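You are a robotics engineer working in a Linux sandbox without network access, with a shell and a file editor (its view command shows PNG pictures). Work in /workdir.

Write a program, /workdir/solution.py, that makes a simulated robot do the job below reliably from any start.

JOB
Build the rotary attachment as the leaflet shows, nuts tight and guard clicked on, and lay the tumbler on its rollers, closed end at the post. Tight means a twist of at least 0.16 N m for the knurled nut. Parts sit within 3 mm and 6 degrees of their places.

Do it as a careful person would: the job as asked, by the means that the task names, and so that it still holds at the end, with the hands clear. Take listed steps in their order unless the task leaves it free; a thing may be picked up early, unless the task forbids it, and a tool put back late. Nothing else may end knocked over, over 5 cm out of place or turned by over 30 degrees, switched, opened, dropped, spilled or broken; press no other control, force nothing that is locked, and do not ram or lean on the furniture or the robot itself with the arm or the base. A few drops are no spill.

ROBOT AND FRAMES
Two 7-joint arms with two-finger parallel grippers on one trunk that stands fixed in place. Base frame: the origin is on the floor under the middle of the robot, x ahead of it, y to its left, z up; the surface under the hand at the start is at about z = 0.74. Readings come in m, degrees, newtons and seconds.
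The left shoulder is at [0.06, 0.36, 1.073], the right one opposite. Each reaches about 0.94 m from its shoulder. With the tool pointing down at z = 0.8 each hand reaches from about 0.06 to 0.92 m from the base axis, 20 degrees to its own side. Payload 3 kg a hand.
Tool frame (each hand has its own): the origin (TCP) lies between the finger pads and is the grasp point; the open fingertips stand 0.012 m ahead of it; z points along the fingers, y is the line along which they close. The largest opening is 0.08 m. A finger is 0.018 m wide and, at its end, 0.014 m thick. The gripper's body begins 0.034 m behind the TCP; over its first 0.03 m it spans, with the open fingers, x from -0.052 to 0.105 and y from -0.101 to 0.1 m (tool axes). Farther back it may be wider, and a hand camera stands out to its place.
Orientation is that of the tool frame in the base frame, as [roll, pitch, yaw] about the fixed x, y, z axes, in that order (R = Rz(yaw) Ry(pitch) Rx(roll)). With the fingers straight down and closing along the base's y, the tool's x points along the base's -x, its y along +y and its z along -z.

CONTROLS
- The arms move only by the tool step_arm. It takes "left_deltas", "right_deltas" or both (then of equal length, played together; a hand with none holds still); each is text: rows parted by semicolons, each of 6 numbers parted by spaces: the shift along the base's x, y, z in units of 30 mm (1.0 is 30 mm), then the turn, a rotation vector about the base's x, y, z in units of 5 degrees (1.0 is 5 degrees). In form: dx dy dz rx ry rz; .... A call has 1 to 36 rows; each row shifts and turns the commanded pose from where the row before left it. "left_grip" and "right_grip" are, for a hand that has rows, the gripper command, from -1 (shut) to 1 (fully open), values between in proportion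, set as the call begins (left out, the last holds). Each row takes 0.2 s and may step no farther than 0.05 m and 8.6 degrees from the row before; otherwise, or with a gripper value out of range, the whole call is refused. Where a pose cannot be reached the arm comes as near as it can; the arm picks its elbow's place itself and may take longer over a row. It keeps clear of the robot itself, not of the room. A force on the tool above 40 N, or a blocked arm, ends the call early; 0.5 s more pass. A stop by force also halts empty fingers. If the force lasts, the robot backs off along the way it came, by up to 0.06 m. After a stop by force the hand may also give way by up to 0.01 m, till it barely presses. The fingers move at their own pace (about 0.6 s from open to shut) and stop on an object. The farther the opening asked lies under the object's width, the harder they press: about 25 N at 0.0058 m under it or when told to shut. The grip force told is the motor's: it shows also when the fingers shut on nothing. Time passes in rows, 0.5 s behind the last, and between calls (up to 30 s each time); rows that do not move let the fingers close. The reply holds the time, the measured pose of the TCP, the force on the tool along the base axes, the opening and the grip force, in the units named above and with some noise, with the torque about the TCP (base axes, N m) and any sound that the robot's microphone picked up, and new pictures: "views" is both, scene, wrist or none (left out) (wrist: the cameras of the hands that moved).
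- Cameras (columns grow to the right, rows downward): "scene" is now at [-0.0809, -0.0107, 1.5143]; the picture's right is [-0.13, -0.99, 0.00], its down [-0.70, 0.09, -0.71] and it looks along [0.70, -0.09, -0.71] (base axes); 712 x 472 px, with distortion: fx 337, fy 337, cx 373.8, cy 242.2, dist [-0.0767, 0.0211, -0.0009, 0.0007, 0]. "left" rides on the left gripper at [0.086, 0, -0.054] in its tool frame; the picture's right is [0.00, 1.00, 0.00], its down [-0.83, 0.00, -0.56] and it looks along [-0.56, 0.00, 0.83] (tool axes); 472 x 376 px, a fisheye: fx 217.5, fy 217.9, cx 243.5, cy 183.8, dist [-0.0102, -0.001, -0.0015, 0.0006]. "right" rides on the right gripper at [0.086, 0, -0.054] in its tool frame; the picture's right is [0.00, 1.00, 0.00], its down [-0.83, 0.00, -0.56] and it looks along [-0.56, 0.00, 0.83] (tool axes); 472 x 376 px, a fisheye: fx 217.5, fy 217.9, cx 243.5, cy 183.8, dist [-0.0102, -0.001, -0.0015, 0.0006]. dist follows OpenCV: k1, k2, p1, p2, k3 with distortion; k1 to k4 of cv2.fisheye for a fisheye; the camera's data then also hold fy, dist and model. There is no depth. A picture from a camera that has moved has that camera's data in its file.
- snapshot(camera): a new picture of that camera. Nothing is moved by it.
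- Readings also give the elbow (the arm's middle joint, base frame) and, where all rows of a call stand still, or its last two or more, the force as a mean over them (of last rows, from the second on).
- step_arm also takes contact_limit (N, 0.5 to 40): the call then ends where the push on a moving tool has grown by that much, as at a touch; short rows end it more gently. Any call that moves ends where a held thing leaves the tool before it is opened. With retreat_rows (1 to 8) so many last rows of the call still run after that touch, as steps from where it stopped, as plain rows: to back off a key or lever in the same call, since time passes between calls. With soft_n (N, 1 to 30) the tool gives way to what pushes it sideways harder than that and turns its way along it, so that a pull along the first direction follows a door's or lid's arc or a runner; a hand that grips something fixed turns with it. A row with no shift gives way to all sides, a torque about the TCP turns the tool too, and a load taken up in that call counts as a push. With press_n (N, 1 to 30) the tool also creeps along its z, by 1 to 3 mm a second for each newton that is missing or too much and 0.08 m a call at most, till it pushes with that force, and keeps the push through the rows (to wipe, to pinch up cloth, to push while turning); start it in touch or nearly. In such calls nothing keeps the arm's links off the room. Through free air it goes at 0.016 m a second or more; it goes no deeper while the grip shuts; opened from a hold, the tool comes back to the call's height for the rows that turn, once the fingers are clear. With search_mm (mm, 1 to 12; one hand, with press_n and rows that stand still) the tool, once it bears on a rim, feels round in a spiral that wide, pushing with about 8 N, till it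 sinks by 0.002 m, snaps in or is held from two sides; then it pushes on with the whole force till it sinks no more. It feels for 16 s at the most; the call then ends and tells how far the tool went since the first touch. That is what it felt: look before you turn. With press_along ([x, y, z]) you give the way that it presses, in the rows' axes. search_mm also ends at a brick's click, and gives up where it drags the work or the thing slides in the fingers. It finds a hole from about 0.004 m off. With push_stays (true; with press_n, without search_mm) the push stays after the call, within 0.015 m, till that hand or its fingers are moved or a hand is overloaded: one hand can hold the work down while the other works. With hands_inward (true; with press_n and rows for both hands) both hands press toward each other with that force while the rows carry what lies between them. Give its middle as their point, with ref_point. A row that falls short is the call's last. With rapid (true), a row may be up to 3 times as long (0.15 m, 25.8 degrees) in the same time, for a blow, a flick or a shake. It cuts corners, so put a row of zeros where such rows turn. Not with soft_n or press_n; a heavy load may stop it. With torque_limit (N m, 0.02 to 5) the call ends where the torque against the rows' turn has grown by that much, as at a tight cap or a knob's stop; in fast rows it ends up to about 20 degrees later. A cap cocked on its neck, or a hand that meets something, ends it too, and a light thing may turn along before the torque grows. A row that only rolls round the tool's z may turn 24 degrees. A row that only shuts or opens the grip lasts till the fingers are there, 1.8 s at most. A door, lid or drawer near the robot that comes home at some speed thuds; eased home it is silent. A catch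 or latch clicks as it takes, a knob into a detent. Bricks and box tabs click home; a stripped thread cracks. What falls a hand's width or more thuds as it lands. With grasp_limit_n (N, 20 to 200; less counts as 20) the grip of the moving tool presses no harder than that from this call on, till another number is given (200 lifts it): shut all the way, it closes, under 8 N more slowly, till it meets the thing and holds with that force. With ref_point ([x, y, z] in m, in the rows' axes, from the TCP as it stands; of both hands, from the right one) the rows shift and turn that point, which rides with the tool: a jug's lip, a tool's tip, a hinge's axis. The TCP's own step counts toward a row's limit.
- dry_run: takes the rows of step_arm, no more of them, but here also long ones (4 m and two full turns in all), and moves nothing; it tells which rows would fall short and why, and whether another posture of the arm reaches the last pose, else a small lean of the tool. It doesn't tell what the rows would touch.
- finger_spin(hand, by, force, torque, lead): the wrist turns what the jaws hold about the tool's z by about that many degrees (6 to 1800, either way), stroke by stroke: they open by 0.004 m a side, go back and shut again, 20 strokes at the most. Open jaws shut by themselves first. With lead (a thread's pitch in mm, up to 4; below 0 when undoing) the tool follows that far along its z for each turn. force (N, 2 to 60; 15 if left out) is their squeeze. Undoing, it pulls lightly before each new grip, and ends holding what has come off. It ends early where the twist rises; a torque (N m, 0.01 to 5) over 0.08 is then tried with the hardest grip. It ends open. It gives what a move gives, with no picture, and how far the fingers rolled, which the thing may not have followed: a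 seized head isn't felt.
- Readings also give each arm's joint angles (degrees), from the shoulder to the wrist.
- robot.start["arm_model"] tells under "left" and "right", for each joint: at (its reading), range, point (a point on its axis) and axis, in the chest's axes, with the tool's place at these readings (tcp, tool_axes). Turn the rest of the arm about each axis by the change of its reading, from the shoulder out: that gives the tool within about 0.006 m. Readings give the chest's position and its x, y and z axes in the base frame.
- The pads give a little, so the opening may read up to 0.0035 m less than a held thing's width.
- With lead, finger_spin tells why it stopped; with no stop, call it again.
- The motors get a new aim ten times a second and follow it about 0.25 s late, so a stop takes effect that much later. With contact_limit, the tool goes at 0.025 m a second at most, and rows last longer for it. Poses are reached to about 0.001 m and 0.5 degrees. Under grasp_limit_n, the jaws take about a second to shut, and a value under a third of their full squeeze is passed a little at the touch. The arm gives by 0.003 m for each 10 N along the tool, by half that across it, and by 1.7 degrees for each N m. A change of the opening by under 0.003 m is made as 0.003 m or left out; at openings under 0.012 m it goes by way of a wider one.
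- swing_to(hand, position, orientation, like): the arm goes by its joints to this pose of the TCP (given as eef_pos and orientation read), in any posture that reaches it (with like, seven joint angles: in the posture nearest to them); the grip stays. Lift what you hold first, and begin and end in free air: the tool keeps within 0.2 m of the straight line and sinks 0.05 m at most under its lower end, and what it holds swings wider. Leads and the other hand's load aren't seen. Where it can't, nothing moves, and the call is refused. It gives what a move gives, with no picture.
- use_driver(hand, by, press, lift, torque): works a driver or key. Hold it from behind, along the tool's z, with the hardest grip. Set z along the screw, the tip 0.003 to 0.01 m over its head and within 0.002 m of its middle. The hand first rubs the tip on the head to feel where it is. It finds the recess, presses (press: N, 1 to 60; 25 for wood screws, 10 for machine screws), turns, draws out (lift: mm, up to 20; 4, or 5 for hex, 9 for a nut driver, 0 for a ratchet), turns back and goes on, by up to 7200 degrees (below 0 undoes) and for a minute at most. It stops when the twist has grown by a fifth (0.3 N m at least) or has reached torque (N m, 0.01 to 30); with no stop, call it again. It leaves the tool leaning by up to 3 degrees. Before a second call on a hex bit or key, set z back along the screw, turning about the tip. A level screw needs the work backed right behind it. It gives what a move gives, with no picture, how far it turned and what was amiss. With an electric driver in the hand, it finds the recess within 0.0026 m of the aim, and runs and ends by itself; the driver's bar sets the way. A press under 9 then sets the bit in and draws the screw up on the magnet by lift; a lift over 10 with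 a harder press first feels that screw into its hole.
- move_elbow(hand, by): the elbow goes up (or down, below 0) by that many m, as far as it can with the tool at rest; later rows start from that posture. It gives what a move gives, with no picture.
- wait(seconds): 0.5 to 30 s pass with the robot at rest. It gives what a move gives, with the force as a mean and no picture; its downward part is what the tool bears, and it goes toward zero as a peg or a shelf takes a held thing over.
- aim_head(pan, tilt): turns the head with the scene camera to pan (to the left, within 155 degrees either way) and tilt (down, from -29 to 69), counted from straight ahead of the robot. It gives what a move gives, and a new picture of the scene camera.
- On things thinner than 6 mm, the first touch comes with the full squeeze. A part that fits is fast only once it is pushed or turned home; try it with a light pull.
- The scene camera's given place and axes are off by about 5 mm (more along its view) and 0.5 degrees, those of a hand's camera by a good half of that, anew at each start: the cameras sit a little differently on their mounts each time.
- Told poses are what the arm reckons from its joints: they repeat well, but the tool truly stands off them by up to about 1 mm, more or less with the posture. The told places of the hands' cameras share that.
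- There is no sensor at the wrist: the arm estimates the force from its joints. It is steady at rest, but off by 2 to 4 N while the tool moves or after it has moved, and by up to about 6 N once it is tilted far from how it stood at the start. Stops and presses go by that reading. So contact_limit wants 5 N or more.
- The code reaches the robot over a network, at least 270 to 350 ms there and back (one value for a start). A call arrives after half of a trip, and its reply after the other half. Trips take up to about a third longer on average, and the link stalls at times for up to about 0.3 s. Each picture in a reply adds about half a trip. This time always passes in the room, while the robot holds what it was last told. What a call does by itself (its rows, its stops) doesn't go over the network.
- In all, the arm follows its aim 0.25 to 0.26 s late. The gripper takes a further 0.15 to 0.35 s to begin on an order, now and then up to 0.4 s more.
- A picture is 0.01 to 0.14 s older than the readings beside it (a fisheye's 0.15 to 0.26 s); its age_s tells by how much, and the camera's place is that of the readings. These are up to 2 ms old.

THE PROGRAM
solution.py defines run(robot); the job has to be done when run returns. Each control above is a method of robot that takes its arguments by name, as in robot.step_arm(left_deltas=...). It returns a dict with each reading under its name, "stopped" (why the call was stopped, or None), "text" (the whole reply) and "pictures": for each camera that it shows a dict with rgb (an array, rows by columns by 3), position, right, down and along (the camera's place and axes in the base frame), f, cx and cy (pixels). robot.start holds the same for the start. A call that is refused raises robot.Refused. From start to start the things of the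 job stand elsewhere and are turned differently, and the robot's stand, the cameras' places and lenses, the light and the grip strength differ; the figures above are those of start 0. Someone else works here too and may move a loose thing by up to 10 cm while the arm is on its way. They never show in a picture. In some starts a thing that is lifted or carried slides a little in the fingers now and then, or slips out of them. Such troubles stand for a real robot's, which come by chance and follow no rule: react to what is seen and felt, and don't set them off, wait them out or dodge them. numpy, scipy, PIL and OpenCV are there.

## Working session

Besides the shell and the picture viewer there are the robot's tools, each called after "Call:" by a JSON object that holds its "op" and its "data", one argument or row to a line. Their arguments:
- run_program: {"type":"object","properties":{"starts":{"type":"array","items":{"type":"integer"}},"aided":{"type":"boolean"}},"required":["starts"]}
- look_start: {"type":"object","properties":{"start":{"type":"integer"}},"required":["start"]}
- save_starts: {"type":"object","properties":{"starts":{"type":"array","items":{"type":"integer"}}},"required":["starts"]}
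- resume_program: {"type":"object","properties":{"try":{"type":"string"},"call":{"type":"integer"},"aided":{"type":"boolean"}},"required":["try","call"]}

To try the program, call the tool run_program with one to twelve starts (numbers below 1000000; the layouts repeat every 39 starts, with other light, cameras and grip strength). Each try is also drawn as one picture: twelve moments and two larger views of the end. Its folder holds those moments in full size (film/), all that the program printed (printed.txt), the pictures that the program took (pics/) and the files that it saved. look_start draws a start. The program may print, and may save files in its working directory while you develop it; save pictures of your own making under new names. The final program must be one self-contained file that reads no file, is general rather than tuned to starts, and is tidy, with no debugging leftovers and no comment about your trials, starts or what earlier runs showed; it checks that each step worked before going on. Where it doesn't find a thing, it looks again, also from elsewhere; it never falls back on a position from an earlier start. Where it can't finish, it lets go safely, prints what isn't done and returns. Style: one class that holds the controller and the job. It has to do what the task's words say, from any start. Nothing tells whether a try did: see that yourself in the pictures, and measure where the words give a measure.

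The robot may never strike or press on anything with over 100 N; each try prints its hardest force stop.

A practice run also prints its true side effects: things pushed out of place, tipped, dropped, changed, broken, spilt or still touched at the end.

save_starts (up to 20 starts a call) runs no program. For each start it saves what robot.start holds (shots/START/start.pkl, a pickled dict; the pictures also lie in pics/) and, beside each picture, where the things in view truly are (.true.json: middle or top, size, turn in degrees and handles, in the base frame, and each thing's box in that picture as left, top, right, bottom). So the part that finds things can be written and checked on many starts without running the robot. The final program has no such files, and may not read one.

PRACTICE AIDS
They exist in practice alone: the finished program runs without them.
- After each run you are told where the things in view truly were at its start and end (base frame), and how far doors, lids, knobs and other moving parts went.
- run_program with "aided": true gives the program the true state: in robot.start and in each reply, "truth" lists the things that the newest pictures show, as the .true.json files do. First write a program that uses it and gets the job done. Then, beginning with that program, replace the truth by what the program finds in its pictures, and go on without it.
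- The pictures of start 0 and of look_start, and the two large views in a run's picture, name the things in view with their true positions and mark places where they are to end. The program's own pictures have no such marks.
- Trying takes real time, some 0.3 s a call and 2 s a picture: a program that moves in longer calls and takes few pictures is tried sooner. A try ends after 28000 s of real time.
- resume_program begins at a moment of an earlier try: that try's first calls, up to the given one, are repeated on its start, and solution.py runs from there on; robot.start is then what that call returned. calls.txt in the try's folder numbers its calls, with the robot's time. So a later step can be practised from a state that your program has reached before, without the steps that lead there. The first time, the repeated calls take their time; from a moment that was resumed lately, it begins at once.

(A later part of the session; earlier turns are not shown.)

```bash
cd /workdir; cat parts/c_vision.py
```

```text
# ------------------------------------------------------------------------------------------ vision

# Mean and spread of log(red / green), log(blue / green) and log brightness, against the hand's grey.
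COLOURS = {
    'blue': ((-0.30, 0.54, -0.25), (0.14, 0.20, 0.7)), 'brass': ((0.31, -0.40, -0.15), (0.14, 0.19, 0.9)),
    'red': ((1.0, 0.06, -0.2), (0.45, 0.16, 0.7)), 'yellow': ((0.16, -1.0, 0.0), (0.14, 0.42, 0.7)),
    'green': ((-0.72, -0.40, -0.35), (0.32, 0.22, 0.7)), 'black': ((0.02, 0.01, -1.3), (0.14, 0.14, 0.7)),
    'dark': ((0.2, -0.1, -1.6), (0.7, 0.5, 0.7)), 'white': ((0.005, -0.04, 0.55), (0.06, 0.065, 0.6)),
    'steel': ((-0.02, 0.03, 0.15), (0.08, 0.14, 0.6)), 'mirror': ((-0.07, 0.07, -0.15), (0.1, 0.12, 0.45)),
    'table': ((-0.11, 0.085, 0.3), (0.06, 0.065, 0.7)), 'bench': ((-0.34, -0.15, 0.2), (0.1, 0.08, 0.7)),
}
STUFFS = list(COLOURS)
RESTING = (20 * MM, 20 * MM, 0.05 * MM, 0.0005, 0.0005, 0.4)
ASKEW = (20 * MM, 20 * MM, 4 * MM, 0.3, 0.3, 0.4)
MOUNTING = (4 * MM, 4 * MM, 5 * MM, 0.008, 0.008, 0.008)
ARM_ERROR = (0.6 * MM, 0.6 * MM, 0.6 * MM, 0.0015, 0.0015, 0.0015)
PAD_BACK, PAD_TIP, PAD_THICK = -8, 9, 10
CONVINCING, CERTAIN = 0.5, 0.6


def lens_of(picture):
    return Record(f=np.array([picture['f'], picture['fy']]), centre=np.array([picture['cx'], picture['cy']]),
                  k=np.array(picture['dist'], float))


def bend(lens, off_axis):
    """The fisheye's ratio of the radius in the picture to the angle from its axis."""
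    a2, k = np.minimum(off_axis * off_axis, 2.5), lens.k
    return 1 + a2 * (k[0] + a2 * (k[1] + a2 * (k[2] + a2 * k[3])))


def camera_of(picture, tool):
    """A hand camera: its place on the tool as told, and the error of that, which calibration finds."""
    u, _, v = np.linalg.svd(np.array([picture['right'], picture['down'], picture['along']], float).T)
    return Record(mount=inverse(tool) @ frame(picture['position'], u @ v), error=np.eye(4))


def eye_of(view):
    return view.tool @ view.camera.mount @ view.camera.error


def project(view, points):
    eye = eye_of(view)
    q = (points - eye[:3, 3]) @ eye[:3, :3]
    r = np.hypot(q[..., 0], q[..., 1]) + 1e-12
    off_axis = np.arctan2(r, q[..., 2])
    return q[..., :2] * (off_axis * bend(view.lens, off_axis) / r)[..., None] * view.lens.f + view.lens.centre


def rays_of(view, pixels):
    flat = (pixels - view.lens.centre) / view.lens.f
    radius = np.linalg.norm(flat, axis=-1, keepdims=True) + 1e-12
    off_axis = radius
    for _ in range(3):
        off_axis = radius / bend(view.lens, off_axis)
    return np.concatenate([flat / radius * np.sin(off_axis), np.cos(off_axis)], -1) @ eye_of(view)[:3, :3].T


def sample(image, pixels):
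    """Bilinear values of an image at pixel positions of any shape; zero outside it."""
    flat = np.asarray(pixels, np.float32).reshape(-1, 2)
    size = len(flat)
    flat = np.concatenate([flat, np.zeros((256 - size % 256, 2), np.float32)]).reshape(-1, 256, 2)
    values = cv2.remap(image, flat, None, cv2.INTER_LINEAR, borderMode=cv2.BORDER_CONSTANT)
    return values.reshape((-1,) + image.shape[2:])[:size].reshape(np.shape(pixels)[:-1] + image.shape[2:])


def view_of(picture, camera, tool, opening):
    """A hand camera's picture made ready for use. Its lowest rows show the hand, which gives the grey."""
    rgb = np.asarray(picture['rgb'], np.float32)
    height, width = rgb.shape[:2]
    lens = lens_of(picture)
    grey = np.median(rgb[-30:-5, width // 3:2 * width // 3].reshape(-1, 3), 0)
    even = cv2.GaussianBlur(rgb / np.maximum(grey, 5), (0, 0), 0.7)
    logs = np.log(even + 0.1)
    tone = np.stack([logs[..., 0] - logs[..., 1], logs[..., 2] - logs[..., 1], np.log(even.mean(2) + 0.1)])
    inside = cv2.erode((cv2.medianBlur(rgb.max(2), 5) > 0.08 * grey.mean()).astype(np.uint8), np.ones((3, 3)))
    field = np.zeros((height, width), np.uint8)
    cv2.fillConvexPoly(field, cv2.convexHull(cv2.findNonZero(inside)), 1)
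    field = cv2.erode(field, np.ones((11, 11)), borderValue=0)
    field[int(lens.centre[1] + 0.60 * lens.f[1]):] = 0
    return Record(lens=lens, camera=camera, tool=tool, error=np.eye(4), opening=opening,
                  shade=np.sqrt(even), tone=tone, field=field.astype(np.float32), likeness={}, floor=None)


def likeness(view, stuff):
    """How much each pixel looks like a stuff, from 0 to 1."""
    if stuff not in view.likeness:
        mean, spread = (np.array(v, np.float32)[:, None, None] for v in COLOURS[stuff])
        far = (((view.tone - mean) / spread) ** 2).sum(0)
        view.likeness[stuff] = 1 / (1 + (far / 1.8) ** 3)
    return view.likeness[stuff]


def covered(view, placed, margin):
    """The pixels that (shape, pose) pairs cover, widened by some pixels."""
    mask = np.zeros(view.field.shape, np.uint8)
    for shape, pose in placed:
        for solid in shape:
            pixels = project(view, carry(pose, skin([solid], max(solid.half.max() / 4, 3 * MM))))
            pixels = pixels[np.linalg.norm(pixels - view.lens.centre, axis=1) < 1.6 * view.lens.f[0]]
            if len(pixels) > 2:
                cv2.fillConvexPoly(mask, cv2.convexHull(np.round(pixels).astype(np.int32)), 1)
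    return cv2.dilate(mask, np.ones((2 * margin + 1,) * 2)).astype(np.float32)


def open_field(view):
    """The pixels that show the room and not the hand."""
    return view.field * (1 - covered(view, [(fingers(view.opening, 2), view.tool)], 3))


def outline(view, thing, others):
    """The edges of a thing that a view should show: points, pixels, normals and the stuff on both sides."""
    eye, pose = eye_of(view)[:3, 3], thing.pose
    pixel = np.linalg.norm(middle(thing) - eye) / view.lens.f[0]
    points, tangents = creases(thing.kind.shape, carry(inverse(pose), eye), 2.2 * pixel)
    points, tangents = carry(pose, points), tangents @ pose[:3, :3].T
    pixels = project(view, points)
    keep = sample(view.field, pixels) > 0.99
    if keep.sum() < 8:
        return None
    points, tangents, pixels = points[keep], tangents[keep], pixels[keep]
    runs = (project(view, points + 0.1 * pixel * tangents) - pixels) * 10
    normals = unit(runs)[:, ::-1] * [-1, 1]
    placed = [(thing.kind.shape, pose), (fingers(view.opening, 1.5), view.tool)]
    solids = gather(placed + [(other.kind.shape, other.pose) for other in others if other is not thing])
    index, distance, face = cast(solids, eye, rays_of(view, np.vstack([pixels - 0.1 * normals, pixels + 0.1 * normals])))
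    stuff = np.where(index >= 0, solids.stuff[index], 'table').reshape(2, -1)
    owner = np.where(index >= 0, solids.owner[index], -1).reshape(2, -1)
    distance, face = distance.reshape(2, -1), face.reshape(2, -1, 3)
    near = distance.argmin(0), np.arange(len(points))
    grazing = np.abs((face[near] * unit(points - eye)).sum(1)) < 0.3
    keep = np.abs(distance[near] - np.linalg.norm(points - eye, axis=1)) < np.where(grazing, 12 * MM, 1.5 * MM)
    keep &= (owner == 0).any(0)
    keep &= (stuff[0] != stuff[1]) | ((face[0] * face[1]).sum(1) < 0.7) | (np.ptp(distance, axis=0) > 3 * MM)
    keep &= (owner[near] != 1) & ~((stuff == 'hand').any(0) & (stuff == 'black').any(0))
    if keep.sum() < 8:
        return None
    stuff[stuff == 'hand'] = 'black'
    faint = (stuff[0] == stuff[1]) | np.isin(stuff, ('mirror', 'table')).all(0)
    weights = np.minimum(1, np.linalg.norm(runs, axis=1)) * np.where(faint, 0.3, 1)
    return Record(points=points[keep], pixels=pixels[keep], normals=normals[keep], stuff=stuff[:, keep],
                  own=(owner == 0)[:, keep], weights=weights[keep])


def edge_offsets(view, edges, span):
    """How far along its normal each expected edge lies in the picture, and how well it fits there."""
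    steps = np.arange(-math.ceil(span) - 2, math.ceil(span) + 2.1, 0.5)
    lines = edges.pixels[:, None] + steps[:, None] * edges.normals[:, None]
    shade = sample(view.shade, lines)
    slope = np.linalg.norm(shade[:, 5:-3] - shade[:, 3:-5], axis=2)
    drop = np.zeros((2,) + slope.shape, np.float32)
    inner = np.zeros_like(drop)
    for stuff in np.unique(edges.stuff):
        like = sample(likeness(view, stuff), lines)
        for side, (here, there) in enumerate(((like[:, :-8], like[:, 8:]), (like[:, 8:], like[:, :-8]))):
            rows = edges.stuff[side] == stuff
            drop[side, rows], inner[side, rows] = (here - there)[rows], here[rows]
    border = edges.stuff[0] != edges.stuff[1]
    own = (inner * edges.own[..., None]).max(0)
    colour = np.where(border[:, None], (0.3 + 0.7 * np.clip(1.5 * drop.max(0), 0, 1)) * (0.3 + 0.7 * own), 0.6 * inner.min(0))
    steps = steps[4:-4]
    crest = (slope >= np.roll(slope, 1, 1)) & (slope >= np.roll(slope, -1, 1))
    crest[:, [0, -1]] = False
    merit = crest * colour * slope / (slope + 0.025)
    best = (merit * (0.4 + slope) * np.exp(-0.5 * (steps / span) ** 2)).argmax(1).clip(1, len(steps) - 2)
    rows = np.arange(len(best))
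    a, b, c = (slope[rows, best + i] for i in (-1, 0, 1))
    return steps[best] + 0.25 * np.clip((a - c) / np.minimum(a - 2 * b + c, -1e-6), -1, 1), merit[rows, best]


def pad_edges(view):
    """The outer edges of the finger pads, which tie a camera to its tool."""
    back, tip, thick, half = PAD_BACK, PAD_TIP, PAD_THICK, 8.8
    lines = np.array([[(-half, thick, back), (half, thick, back)], [(half, thick, back), (half, thick, tip)],
                      [(half, thick, tip), (half, 1, tip)]]) * MM + view.opening / 2 * Y
    lines = carry(view.tool, np.vstack([lines, lines[:, ::-1] * [1, -1, 1]]))
    runs = np.repeat(lines[:, 1] - lines[:, 0], 8, 0)
    points = np.repeat(lines[:, 0], 8, 0) + np.tile(np.linspace(0.15, 0.85, 8), 6)[:, None] * runs
    pixels = project(view, points)
    normals = unit(project(view, points + 0.01 * runs) - pixels)[:, ::-1] * [-1, 1]
    return Record(points=points, pixels=pixels, normals=normals, stuff=np.repeat([['black'], ['table']], 48, 1),
                  own=np.repeat([[True], [False]], 48, 1), weights=np.ones(48))


def nudge(step):
    return frame(step[:3], cv2.Rodrigues(step[3:])[0])


def fit(things, views, others, spreads, spans=(6, 4, 2.5, 1.5), axes=np.eye(3), cameras=()):
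    """Moves things until their edges lie on the pictures'; given cameras move on their mounts, and the arms a little.

    Each thing is held to its first pose by six spreads (shifts and turns along the given axes).
    Afterwards it has a quality from 0 to 1 and the number of edge points that were in view.
    """
    bodies = [*things, *cameras, *(views if cameras else ())]
    slots = {id(body): slice(6 * i, 6 * i + 6) for i, body in enumerate(bodies)}
    spreads = list(spreads) + [MOUNTING] * len(cameras)
    stiffness = 1 / np.concatenate(spreads + [ARM_ERROR] * (len(bodies) - len(spreads))) ** 2
    drift = np.zeros(len(stiffness))
    for body in bodies[len(things):]:
        drift[slots[id(body)]] = np.r_[body.error[:3, 3], rotvec(body.error[:3, :3])]
    for span in spans:
        rows = []
        for thing, view in itertools.product(things + [None] * bool(cameras), views):
            edges = outline(view, thing, others) if thing else pad_edges(view)
            if edges is None:
                continue
            offset, merit = edge_offsets(view, edges, span)
            nudged = project(view, edges.points + 1e-5 * np.eye(3)[:, None]) - edges.pixels
            pull = (nudged * edges.normals).sum(2).T / 1e-5
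            movers = [(thing, frame(middle(thing), axes), 1), (view, view.tool, -1)] if thing else []
            table = np.zeros((len(offset), len(drift)))
            for body, origin, sign in movers + [(view.camera, eye_of(view), -1)]:
                if id(body) in slots:
                    lever = np.cross(edges.points - origin[:3, 3], pull)
                    table[:, slots[id(body)]] = sign * np.hstack([pull @ origin[:3, :3], lever @ origin[:3, :3]])
            rows.append((table, offset, merit, edges.weights, np.full(len(offset), id(thing))))
        if not rows:
            for thing in things:
                thing.quality, thing.support = 0, 0
            return
        table, offset, merit, share, owner = map(np.concatenate, zip(*rows))
        step = np.zeros(len(drift))
        for width in (span, span / 2, span / 3):
            weight = share * merit / (1 + ((offset - table @ step) / width) ** 2) / max(1, span / 2) ** 2
            normal = table.T @ (table * weight[:, None]) + np.diag(stiffness)
            step = np.linalg.solve(normal, table.T @ (weight * offset) - stiffness * drift)
        drift += step
        match = np.minimum(1, merit / 0.4) * np.exp(-0.5 * ((offset - table @ step) / 1.1) ** 2)
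        for thing in things:
            origin, mine = frame(middle(thing), axes), owner == id(thing)
            thing.pose = origin @ nudge(step[slots[id(thing)]]) @ inverse(origin) @ thing.pose
            thing.support = share[mine].sum()
            thing.quality = (share * match)[mine].sum() / (thing.support + 6)
        for body in bodies[len(things):]:
            body.error = body.error @ nudge(step[slots[id(body)]])
        for view in views if cameras else ():
            view.tool = view.tool @ nudge(step[slots[id(view)]])


def scan(kind, up, views, known, area, table_top=None):
    """Yields likely poses, best first, of a thing that rests with the given axis up inside ((x0, x1), (y0, y1))."""
    cell = 2 * MM if kind.radius < 0.1 else 3 * MM
    model = resting(kind, up, 0, (0, 0, 0)) if kind.sign is kind.shape else np.eye(4)
    half = int((kind.radius if kind.radius < 0.2 else 0.22) / cell) + 5
    ticks = np.arange(-half, half + 1) * cell
    heights, stuffs = from_above(kind.sign, model, ticks, ticks)
    stuff = kind.stuff if (stuffs == kind.stuff).any() else stuffs[half, half]
    core = (stuffs == stuff).astype(np.float32)
    rim = widened(core, 4) - widened(core, 1)
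    pattern = core / core.sum() - 0.9 * rim / rim.sum()
    levels = [np.median(heights[core > 0]) - 2 * MM]
    if all(solid.stuff in (stuff, 'dark') for solid in kind.sign):
        depths = from_above(kind.sign, frame(turn=rot(X, 180)) @ model, ticks, -ticks)[0]
        levels.append(2 * MM - np.median(depths[core > 0]))
    floor = np.stack(np.meshgrid(np.arange(*area[0], cell), np.arange(*area[1], cell), [TABLE], indexing='ij'), -1)[:, :, 0]
    for flat in known:
        if flat.kind in (BASE, TRAY):
            slab = flat.kind.sign[0]
            floor[gap([slab], carry(inverse(flat.pose), floor) + slab.pose[2, 3] * Z) < 0, 2] += slab.pose[2, 3] + slab.half[2]
    grid = floor + np.array(levels)[:, None, None, None] * Z
    votes, weights = np.full(floor.shape[:2], 0.0), np.full(floor.shape[:2], 0.05)
    for view in views:
        taken = covered(view, [(t.kind.shape, t.pose) for t in known if t.kind not in (BASE, TRAY, CRADLE)], 1)
        pixels = project(view, grid)
        weight = sample(open_field(view) * (1 - taken), pixels).min(0)
        weight *= (0.25 / np.linalg.norm(grid[0] - eye_of(view)[:3, 3], axis=2)) ** 2
        votes += weight * sample(likeness(view, stuff), pixels).min(0)
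        weights += weight
    evidence = ((votes / weights) ** 2).astype(np.float32)
    steps = 1 if kind.round and abs(up[2]) > 0.9 else int(np.clip(kind.radius / (1.2 * MM), 16, 90))
    best, yaws = np.full(evidence.shape, -1, np.float32), np.zeros(evidence.shape)
    for yaw in np.arange(steps) * 360 / steps:
        kernel = cv2.warpAffine(pattern, cv2.getRotationMatrix2D((half, half), yaw, 1), pattern.shape)
        score = cv2.filter2D(evidence, -1, kernel, borderType=cv2.BORDER_CONSTANT)
        yaws[score > best] = yaw
        best = np.maximum(best, score)
    if table_top is not None:
        best[~under(table_top, floor)] = -1
    lowest = max(0.06, 0.3 * best.max())
    while best.max() > lowest:
        i, j = np.unravel_index(best.argmax(), best.shape)
        pose = frame(floor[i, j], rot(Z, yaws[i, j])) @ model
        yield pose
        corners = (carry(pose, skin(kind.sign, 8 * MM))[:, 1::-1] - floor[0, 0, 1::-1]) / cell
        cv2.fillConvexPoly(best, cv2.convexHull(np.round(corners).astype(np.int32)), -1)
        cv2.circle(best, (int(j), int(i)), int(0.016 / cell), -1, -1)
```

```bash
cd /workdir; cat parts/d_plan.py
```

```text
# ----------------------------------------------------------------------------- reach and clearance

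DOWN = np.diag([-1.0, 1.0, -1.0])
REACH = 0.709
AREA = ((0.42, 1.04), (-0.54, 0.58))
MAP_CORNER, MAP_SIZE = np.array([0.3, -0.7]), (850, 1450)
PAD_CENTRE = 3 * MM
PUT_SPARE = 6 * MM


def pointing(yaw, lean):
    """A tool orientation: straight down with the camera toward the robot, leaned forward, then turned."""
    return rot(Z, yaw) @ rot(Y, -lean) @ DOWN


def posture(hand, tools):
    """For tool poses: the wrist centres, their distance from the shoulder and the last joint's angle."""
    shoulder = np.array([0.06, 0.36 * HANDS[hand], 1.073])
    along = tools[..., :3, 2]
    flange = tools[..., :3, 3] - 0.21 * along
    backward = unit(shoulder - flange)
    forearm = backward + 0.5 * Z
    offset = unit(forearm - (forearm * along).sum(-1, keepdims=True) * along)
    wrist = flange + 0.088 * offset
    roll = np.degrees(np.arctan2((offset * tools[..., :3, 1]).sum(-1), (offset * tools[..., :3, 0]).sum(-1)))
    return wrist, np.linalg.norm(wrist - shoulder, axis=-1), (roll * HANDS[hand] + 225) % 360 - 225


def blend(hand, a, b, pace=0.045):
    """Poses that ease from a to b, at most a pace apart, turning the way round that the last joint allows."""
    tilts, yaws = [], []
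    for pose in (a, b):
        tilt = swing(-Z, pose[:3, 2])
        upright = tilt.T @ pose[:3, :3]
        yaw = math.degrees(math.atan2(-upright[0, 1], upright[1, 1]))
        heading = math.degrees(math.atan2(pose[1, 3] - 0.36 * HANDS[hand], pose[0, 3] - 0.06))
        expected = heading + posture(hand, pose)[2] * HANDS[hand]
        tilts.append(rotvec(tilt))
        yaws.append(expected + (yaw - expected + 180) % 360 - 180)
    turn = math.hypot(yaws[1] - yaws[0], math.degrees(np.linalg.norm(tilts[1] - tilts[0])))
    count = math.ceil(1.5 * max(np.linalg.norm(b[:3, 3] - a[:3, 3]) / pace, turn / 8, 0.1))
    times = np.arange(1, count + 1) / count
    return [frame(a[:3, 3] + t * (b[:3, 3] - a[:3, 3]),
                  cv2.Rodrigues(tilts[0] + t * (tilts[1] - tilts[0]))[0] @ rot(Z, yaws[0] + t * (yaws[1] - yaws[0])) @ DOWN)
            for t in times * times * (3 - 2 * times)]


def way_out(tool):
    """The direction nearest to straight up in which the pads slide along what they hold."""
    return unit(Z - tool[2, 1] * tool[:3, 1])


def widened(heights, radius):
    return cv2.dilate(heights, cv2.getStructuringElement(cv2.MORPH_ELLIPSE, (2 * radius + 1,) * 2))


def relief_of(things, strangers=None):
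    """The height map of the table with these things on it."""
    heights = np.full(MAP_SIZE, TABLE, np.float32) if strangers is None else strangers.copy()
    for thing in things:
        key = np.round(thing.pose, 4).tobytes()
        if getattr(thing, 'relief', (None,))[0] != key:
            points = (carry(thing.pose, thing.kind.skin)[:, :2] - MAP_CORNER) / MM
            low = np.clip(points.min(0).astype(int), 0, np.array(MAP_SIZE) - 1)
            high = np.clip(points.max(0).astype(int) + 2, low + 1, MAP_SIZE)
            xs, ys = (MAP_CORNER[i] + np.arange(low[i], high[i]) * MM for i in (0, 1))
            thing.relief = key, low, from_above(thing.kind.shape, thing.pose, xs, ys)[0]
        _, (i, j), relief = thing.relief
        patch = heights[i:i + relief.shape[0], j:j + relief.shape[1]]
        np.maximum(patch, relief, out=patch)
    return heights


def terrain(things, strangers):
    """That height map, widened by several margins, with the reach and the spare opening that plans may use."""
    heights = relief_of(things, strangers)
    near = widened(heights, 5)
    clear = widened(near, 7)
    return Record(bare=heights, close=widened(heights, 2), near=near, clear=clear, far=cv2.dilate(clear, np.ones((85, 85))),
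                  slack=0, spare=10 * MM)


def tight(ground):
    """The same ground with the least margins that will do."""
    return ground if ground.slack else Record(**{**vars(ground), 'close': ground.bare, 'near': ground.close, 'slack': 1, 'spare': 4.5 * MM})


def levelled(kind, pose):
    """The nearest pose in which a thing has one of its resting sides down."""
    up = pose[2, :3]
    if kind.round and abs(up[2]) < 0.7:
        rest = unit(up * [1, 1, 0])
    else:
        rest = np.eye(3)[np.abs(up).argmax()] * np.sign(up[np.abs(up).argmax()])
    return turned(pose, swing(pose[:3, :3] @ rest, Z), carry(pose, kind.middle))


def settled(kind, pose, heights, eye):
    """A pose slid along the line of sight until the thing bears on a height map."""
    points = carry(pose, kind.skin)
    floor = np.min([under(heights, points + 2 * MM * side) for side in (X, -X, Y, -Y)], 0)
    rises = floor - points[:, 2]
    rise = rises[rises < 12 * MM].max(initial=TABLE - points[:, 2].min())
    sight = carry(pose, kind.middle) - eye
    return shifted(pose, rise * sight / sight[2])


def under(layer, points):
    """The values of a map under points."""
    i = np.clip((points[..., 0] - MAP_CORNER[0]) / MM + 0.5, 0, MAP_SIZE[0] - 1).astype(np.int32)
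    j = np.clip((points[..., 1] - MAP_CORNER[1]) / MM + 0.5, 0, MAP_SIZE[1] - 1).astype(np.int32)
    return layer[i, j]


def headroom(heights, points):
    """How far the lowest of each set of points stands above a height map."""
    return (points[..., 2] - under(heights, points)).min(-1)


def spread_over(poses, points):
    """Points carried by each of many poses."""
    poses = np.asarray(poses, np.float32)
    return points.astype(np.float32) @ poses[:, :3, :3].transpose(0, 2, 1) + poses[:, None, :3, 3]


@lru_cache(None)
def hand_points(opening_mm):
    """Points on the fingers at an opening, and points on the rest of the hand."""
    body = np.vstack([skin(HAND_BODY[:-1], 10 * MM), skin(HAND_BODY[-1:], 18 * MM)])
    return skin(fingers(opening_mm * MM), 5.5 * MM), body[gap(HAND_BODY, body) > -MM]


def crowding(tools, opening, ground):
    """A cost for how near the hand comes to things in each tool pose; infinite where it would touch."""
    tips, body = hand_points(round(opening / MM))
    tips = spread_over(tools, tips)
    rows = np.nonzero(headroom(ground.close, tips) > (0.8 - ground.slack) * MM)[0]
    tips, body = tips[rows], spread_over(tools[rows], body)
    cost = np.full(len(tools), np.inf)
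    cost[rows] = (0.7 * (headroom(ground.near, tips) < 2 * MM) + 0.2 * (headroom(ground.clear, tips) < 2 * MM)
                  + np.clip(1 - headroom(ground.clear, body) / (12 * MM), 0, 1.5))
    cost[rows[headroom(ground.near, body) < (2.5 - 1.5 * ground.slack) * MM]] = np.inf
    return cost


def rate(hand, tools, opening, ground):
    """A cost for each tool pose; infinite where the arm cannot take it or the hand would touch something."""
    wrist, stretch, roll = posture(hand, tools)
    lean = np.degrees(np.arccos(np.clip(-tools[:, 2, 2], -1, 1)))
    able = (stretch < REACH + 4 * MM * ground.slack) & (stretch > 0.3) & (np.abs(roll + 45) < 153 + 6 * ground.slack)
    able &= (lean < 68 + 6 * ground.slack) & (headroom(ground.far, wrist[:, None]) > 0.06)
    cost = np.where(able, (lean / 30) ** 2 + (np.maximum(stretch - 0.68, 0) / 0.02) ** 2 + ((roll + 40) / 190) ** 4, np.inf)
    cost[able] += crowding(tools[able], opening, ground)
    return cost


def grasps_of(kind):
    """The ways to hold a kind of thing: tool poses in its frame, with the widths and costs."""
    if not hasattr(kind, 'grasps'):
        pad = np.array([(x, 0, z) for x in range(-7, 8, 2) for z in range(-4, 11, 2)]) * MM
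        found = []
        for (point, axis, width, cost), sign in itertools.product(kind.pinches, (1,) if len(kind.turns) > 1 else SIDES):
            tips, body = hand_points(width + 6)
            for lean, back in itertools.product(np.arange(-180, 180, 7.5), (0, 3, 6, 9)):
                along = rot(axis, lean) @ -Z
                tool = frame(np.array(point) * MM - (PAD_CENTRE + back * MM) * along,
                             np.array([np.cross(sign * axis, along), sign * axis, along]).T)
                touch = (gap(kind.shape, carry(tool, pad + width * MM / 2 * Y)) < 0.5 * MM).mean()
                if (touch > 0.14 and gap(kind.shape, carry(tool, body[body[:, 2] > -0.09])).min() > 3 * MM
                        and gap(kind.shape, carry(tool, tips)).min() > 1.5 * MM):
                    found.append((tool, width * MM, cost + back / 8 + (0.12 / touch) ** 2))
        kind.grasps = Record(**dict(zip(('tool', 'width', 'cost'), map(np.array, zip(*found)))))
    return kind.grasps


def rough_grips(hand, thing, ground, count=10):
    """The best ways to get the pads round a thing, square to its faces or not: (cost, tool pose, width)."""
    kind, points = thing.kind, carry(thing.pose, thing.kind.skin).astype(np.float32)
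    turns = [pointing(yaw, lean) @ rot(X, roll) for yaw in range(0, 360, 15) for lean in range(-60, 61, 15)
             for roll in (0, 15, -15, 30, -30)]
    centres = carry(thing.pose, np.unique([kind.middle] + [np.array(pinch[0]) * MM for pinch in kind.pinches], axis=0))
    found = []
    for centre, back in itertools.product(centres, (3 * MM, 8 * MM)):
        tools = np.array([frame(centre - back * turn[:, 2], turn) for turn in turns], np.float32)
        tools = tools[posture(hand, tools)[1] < REACH + 8 * MM]
        near = points[np.linalg.norm(points - centre, axis=1) < 0.06]
        x, y, z = np.moveaxis((near - tools[:, None, :3, 3]) @ tools[:, :3, :3] - PAD_CENTRE * Z, -1, 0)
        quarters = np.array([(np.abs(x - a) < 4.5 * MM) & (np.abs(z - b) < 4.5 * MM)
                             for a in (4.5 * MM, -4.5 * MM) for b in (4.5 * MM, -4.5 * MM)])
        faces = np.array([np.where(quarters, side * y, -1).max(2) for side in SIDES])
        high, low = faces.max(1)
        uneven = np.minimum(faces.max(1, keepdims=True) - faces, 6 * MM).sum((0, 1)) / (8 * MM)
        tools[:, :3, 3] += ((high - low) / 2)[:, None] * tools[:, :3, 1]
        widths = np.ceil((high + low) / (3 * MM)) * 3 * MM
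        for width in np.unique(widths[(widths > 8 * MM) & (widths < 0.07)]):
            rows = np.nonzero((widths == width) & (uneven < 4.5))[0]
            costs = rate(hand, tools[rows], width + 8 * MM, ground) + 2 * uneven[rows] + 4 * np.abs(tools[rows, 2, 1])
            found += [(cost, tools[row].astype(float), float(width)) for cost, row in zip(costs, rows) if cost < np.inf]
    clear = (grip for grip in sorted(found, key=lambda grip: grip[0])[:400] if gap(kind.shape, carry(
        inverse(thing.pose) @ grip[1], np.vstack(hand_points(round(grip[2] / MM) + 8)))).min() > 1.5 * MM)
    return list(itertools.islice(clear, count))


def squared(kind, grip, width):
    """What a rough grip becomes as the pads turn the thing square to them at some width; None if no faces fit that."""
    pads = carry(grip, PAD_CENTRE * Z)
    axes = [side * axis for _, axis, across, _ in kind.pinches for side in SIDES if -3.5 < width / MM - across < 2.5]
    if kind.round and axes:
        axes = [unit(grip[:3, 1] * [1, 1, 0])]
    if not axes:
        return None
    axis = max(axes, key=lambda axis: axis @ grip[:3, 1])
    centre = np.array(kind.pinches[0][0]) * MM * Z
    return shifted(turned(grip, swing(grip[:3, 1], axis), pads), axis * ((centre - pads) @ axis))


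def alike(kind, pose):
    """The poses in which a thing looks the same as in this one."""
    if not kind.round:
        return pose @ kind.turns
    level = math.degrees(math.atan2(pose[2, 1], pose[2, 0])) if abs(pose[2, 2]) < 0.995 else 0
    return np.array([pose @ frame(turn=rot(Z, level + a)) for a in np.arange(0, 360, 15 if abs(pose[2, 2]) > 0.5 else 5)])


def holds(hand, kind, poses, grips, widths, spare, ground):
    """For each pose of a thing and each grip on it: the least cost and the tool pose that has it."""
    costs = np.full((len(poses), len(grips)), np.inf)
    tools = np.zeros(costs.shape + (4, 4))
    most = 8 if not ground.slack else 12 if kind is TUMBLER else 35
    for row, pose in enumerate(poses):
        options = alike(kind, pose)[None] @ grips[:, None]
        tilt = np.degrees(np.arcsin(np.clip(np.abs(options[..., 2, 1]), 0, 1)))
        cost = np.full(tilt.shape, np.inf)
        for width in np.unique(widths):
            chosen = (widths == width)[:, None] & (tilt < most) & (options[..., 2, 2] < -0.25)
            if chosen.any():
                cost[chosen] = rate(hand, options[chosen], min(width + spare, 0.08), ground) + tilt[chosen] / 15
        costs[row], tools[row] = cost.min(1), options[np.arange(len(grips)), cost.argmin(1)]
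    return costs, tools


def hold(hand, kind, pose, grip, opening, ground):
    """The best tool pose that holds a thing in this pose with this grip; None if there is none."""
    for margins in (ground, tight(ground)):
        costs, tools = holds(hand, kind, [pose], grip[None], np.array([opening]), 0, margins)
        if np.isfinite(costs[0, 0]):
            return tools[0, 0]
    return None


def free_spots(kind, up, ground, table_top, dislike, count=14):
    """Poses in which a thing can be set down on bare, level ground, in the least disliked places."""
    upright = abs(up[2]) > 0.9
    yaws = (0,) if upright and kind.round else range(0, 180 if upright and len(kind.turns) == 2 else 360, 30)
    models = np.array([resting(kind, up, yaw, (0, 0, 0)) for yaw in yaws])
    points = spread_over(models, skin(kind.shape, 9 * MM))
    places = np.array(list(itertools.product(np.arange(0.53, 0.92, 0.012), np.arange(-0.4, 0.52, 0.012), [0])))
    places = places[under(table_top, places)]
    chosen, poses = [], []
    for place in places[np.argsort(dislike(places))]:
        if len(chosen) < count and all(np.linalg.norm(place - other) > 0.04 for other in chosen):
            floor = under(ground.bare, points + place).min(1)
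            level = (under(ground.clear, points + place).max(1) < floor + MM) & (floor < TABLE + 0.015)
            level &= under(table_top, points + place).all(1)
            poses += [shifted(model, place + height * Z) for model, height in zip(models[level], floor[level])]
            chosen += [place] * int(level.any())
    return poses


def distance_from(point):
    """A dislike of places that grows with their distance from a point."""
    return lambda places: 3 * np.linalg.norm(places[..., :2] - point[:2], axis=-1)


def grasp_costs(hand, kind, pose, spare, ground):
    """The cost of each grasp on a thing in a pose."""
    grasps = grasps_of(kind)
    return holds(hand, kind, [pose], grasps.tool, grasps.width, spare, ground)[0][0]


def leg_costs(hand, kind, known, spots, spare, ground):
    """The cost of each grasp at each spot, added to what it costs at the leg's other end; only the likeliest are tried."""
    grasps = grasps_of(kind)
    options = alike(kind, spots[0])[None] @ grasps.tool[:, None]
    steepness = np.where(np.abs(options[..., 2, 1]) < 0.14, options[..., 2, 2], 1).min(1)
    merit = np.where(steepness < -0.37, known + grasps.cost + 2 * steepness, np.inf)
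    chosen = np.argsort(merit)[:min(24, np.isfinite(merit).sum())]
    costs = np.full((len(spots), len(known)), np.inf)
    if len(chosen):
        costs[:, chosen] = (known + grasps.cost)[chosen] + holds(hand, kind, spots, grasps.tool[chosen], grasps.width[chosen], spare, ground)[0]
    return costs


def floor_votes(views, things, points):
    """For each point: how many views see past it at all, and how many see table, bench, tape or anything known."""
    votes = np.zeros(points.shape[:-1] + (5,), int)
    for view in views:
        if view.floor is None or view.floor[0] != len(things):
            floors = [likeness(view, 'table') > 0.4, likeness(view, 'bench') > 0.4, likeness(view, 'yellow') > 0.3]
            plain = np.max(floors + [covered(view, [(t.kind.shape, t.pose) for t in things], 3)], 0)
            view.floor = len(things), np.array([open_field(view), *floors, plain], np.float32)
        pixels = project(view, points)
        seen = np.stack([sample(layer, pixels) > 0.5 for layer in view.floor[1]], -1)
        votes += seen & seen[..., :1] & (np.linalg.norm(points - eye_of(view)[:3, 3], axis=-1, keepdims=True) < 0.55)
    return np.moveaxis(votes, -1, 0)


def coarse_grid():
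    xs, ys = (MAP_CORNER[i] + np.arange(2, MAP_SIZE[i], 4) * MM for i in (0, 1))
    return np.stack(np.meshgrid(xs, ys, [TABLE], indexing='ij'), -1)[:, :, 0]


def full_size(layer):
    return cv2.resize(layer, MAP_SIZE[::-1], interpolation=cv2.INTER_NEAREST)


def table_outlines(views, home):
    """Two maps: the robot's own desk around y = home, up to the neighbour's tape, and where any table top is."""
    grid, maps = coarse_grid(), []
    seen, table, bench, tape, _ = floor_votes(views, [], grid)
    for bare, rim in ((table, 11), (table + bench, 3)):
        bare = cv2.morphologyEx((bare > 0.6 * seen).astype(np.uint8), cv2.MORPH_OPEN, np.ones((5, 5)))
        top = np.zeros(bare.shape, np.uint8)
        cv2.fillConvexPoly(top, cv2.convexHull(cv2.findNonZero(bare)), 1)
        maps.append(cv2.erode(top, np.ones((rim, rim))))
    length = np.convolve((tape > 0.5 * seen).sum(0), np.ones(3) / 3, 'same') * 4 * MM
    if length.max() > 0.15:
        border = grid[0, length.argmax(), 1]
        maps[0][(grid[..., 1] - border) * (border - home) > 0] = 0
    return [full_size(layer) > 0 for layer in maps]


def carve(views, things, desk, table_top):
    """A height map of whatever else stands on the table: the space through which the views do not see past.

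    Beside the robot's own desk, where other people's things stand, any doubt counts as an obstacle.
    """
    grid = coarse_grid()
    seen, *_, plain = floor_votes(views, things, grid)
    foreign = ~under(desk, grid).any(0) & under(table_top, grid)
    standing = (under(table_top, grid) & (seen > 1) & (plain == 0)) | (foreign & (plain < seen))
    standing = cv2.morphologyEx(standing.astype(np.uint8), cv2.MORPH_OPEN, np.ones((3, 3))) > 0
    heights = np.full(standing.shape, TABLE, np.float32)
    for level in np.arange(1, 20) * 0.01:
        heights[standing] = TABLE + level
        seen, *_, plain = floor_votes(views, things, grid[standing] + level * Z)
        standing[standing] = ((seen > 0) & (plain == 0)) | (foreign[standing] & ((level < 0.045) | (plain < 0.5 * seen)))
    return full_size(heights)
```

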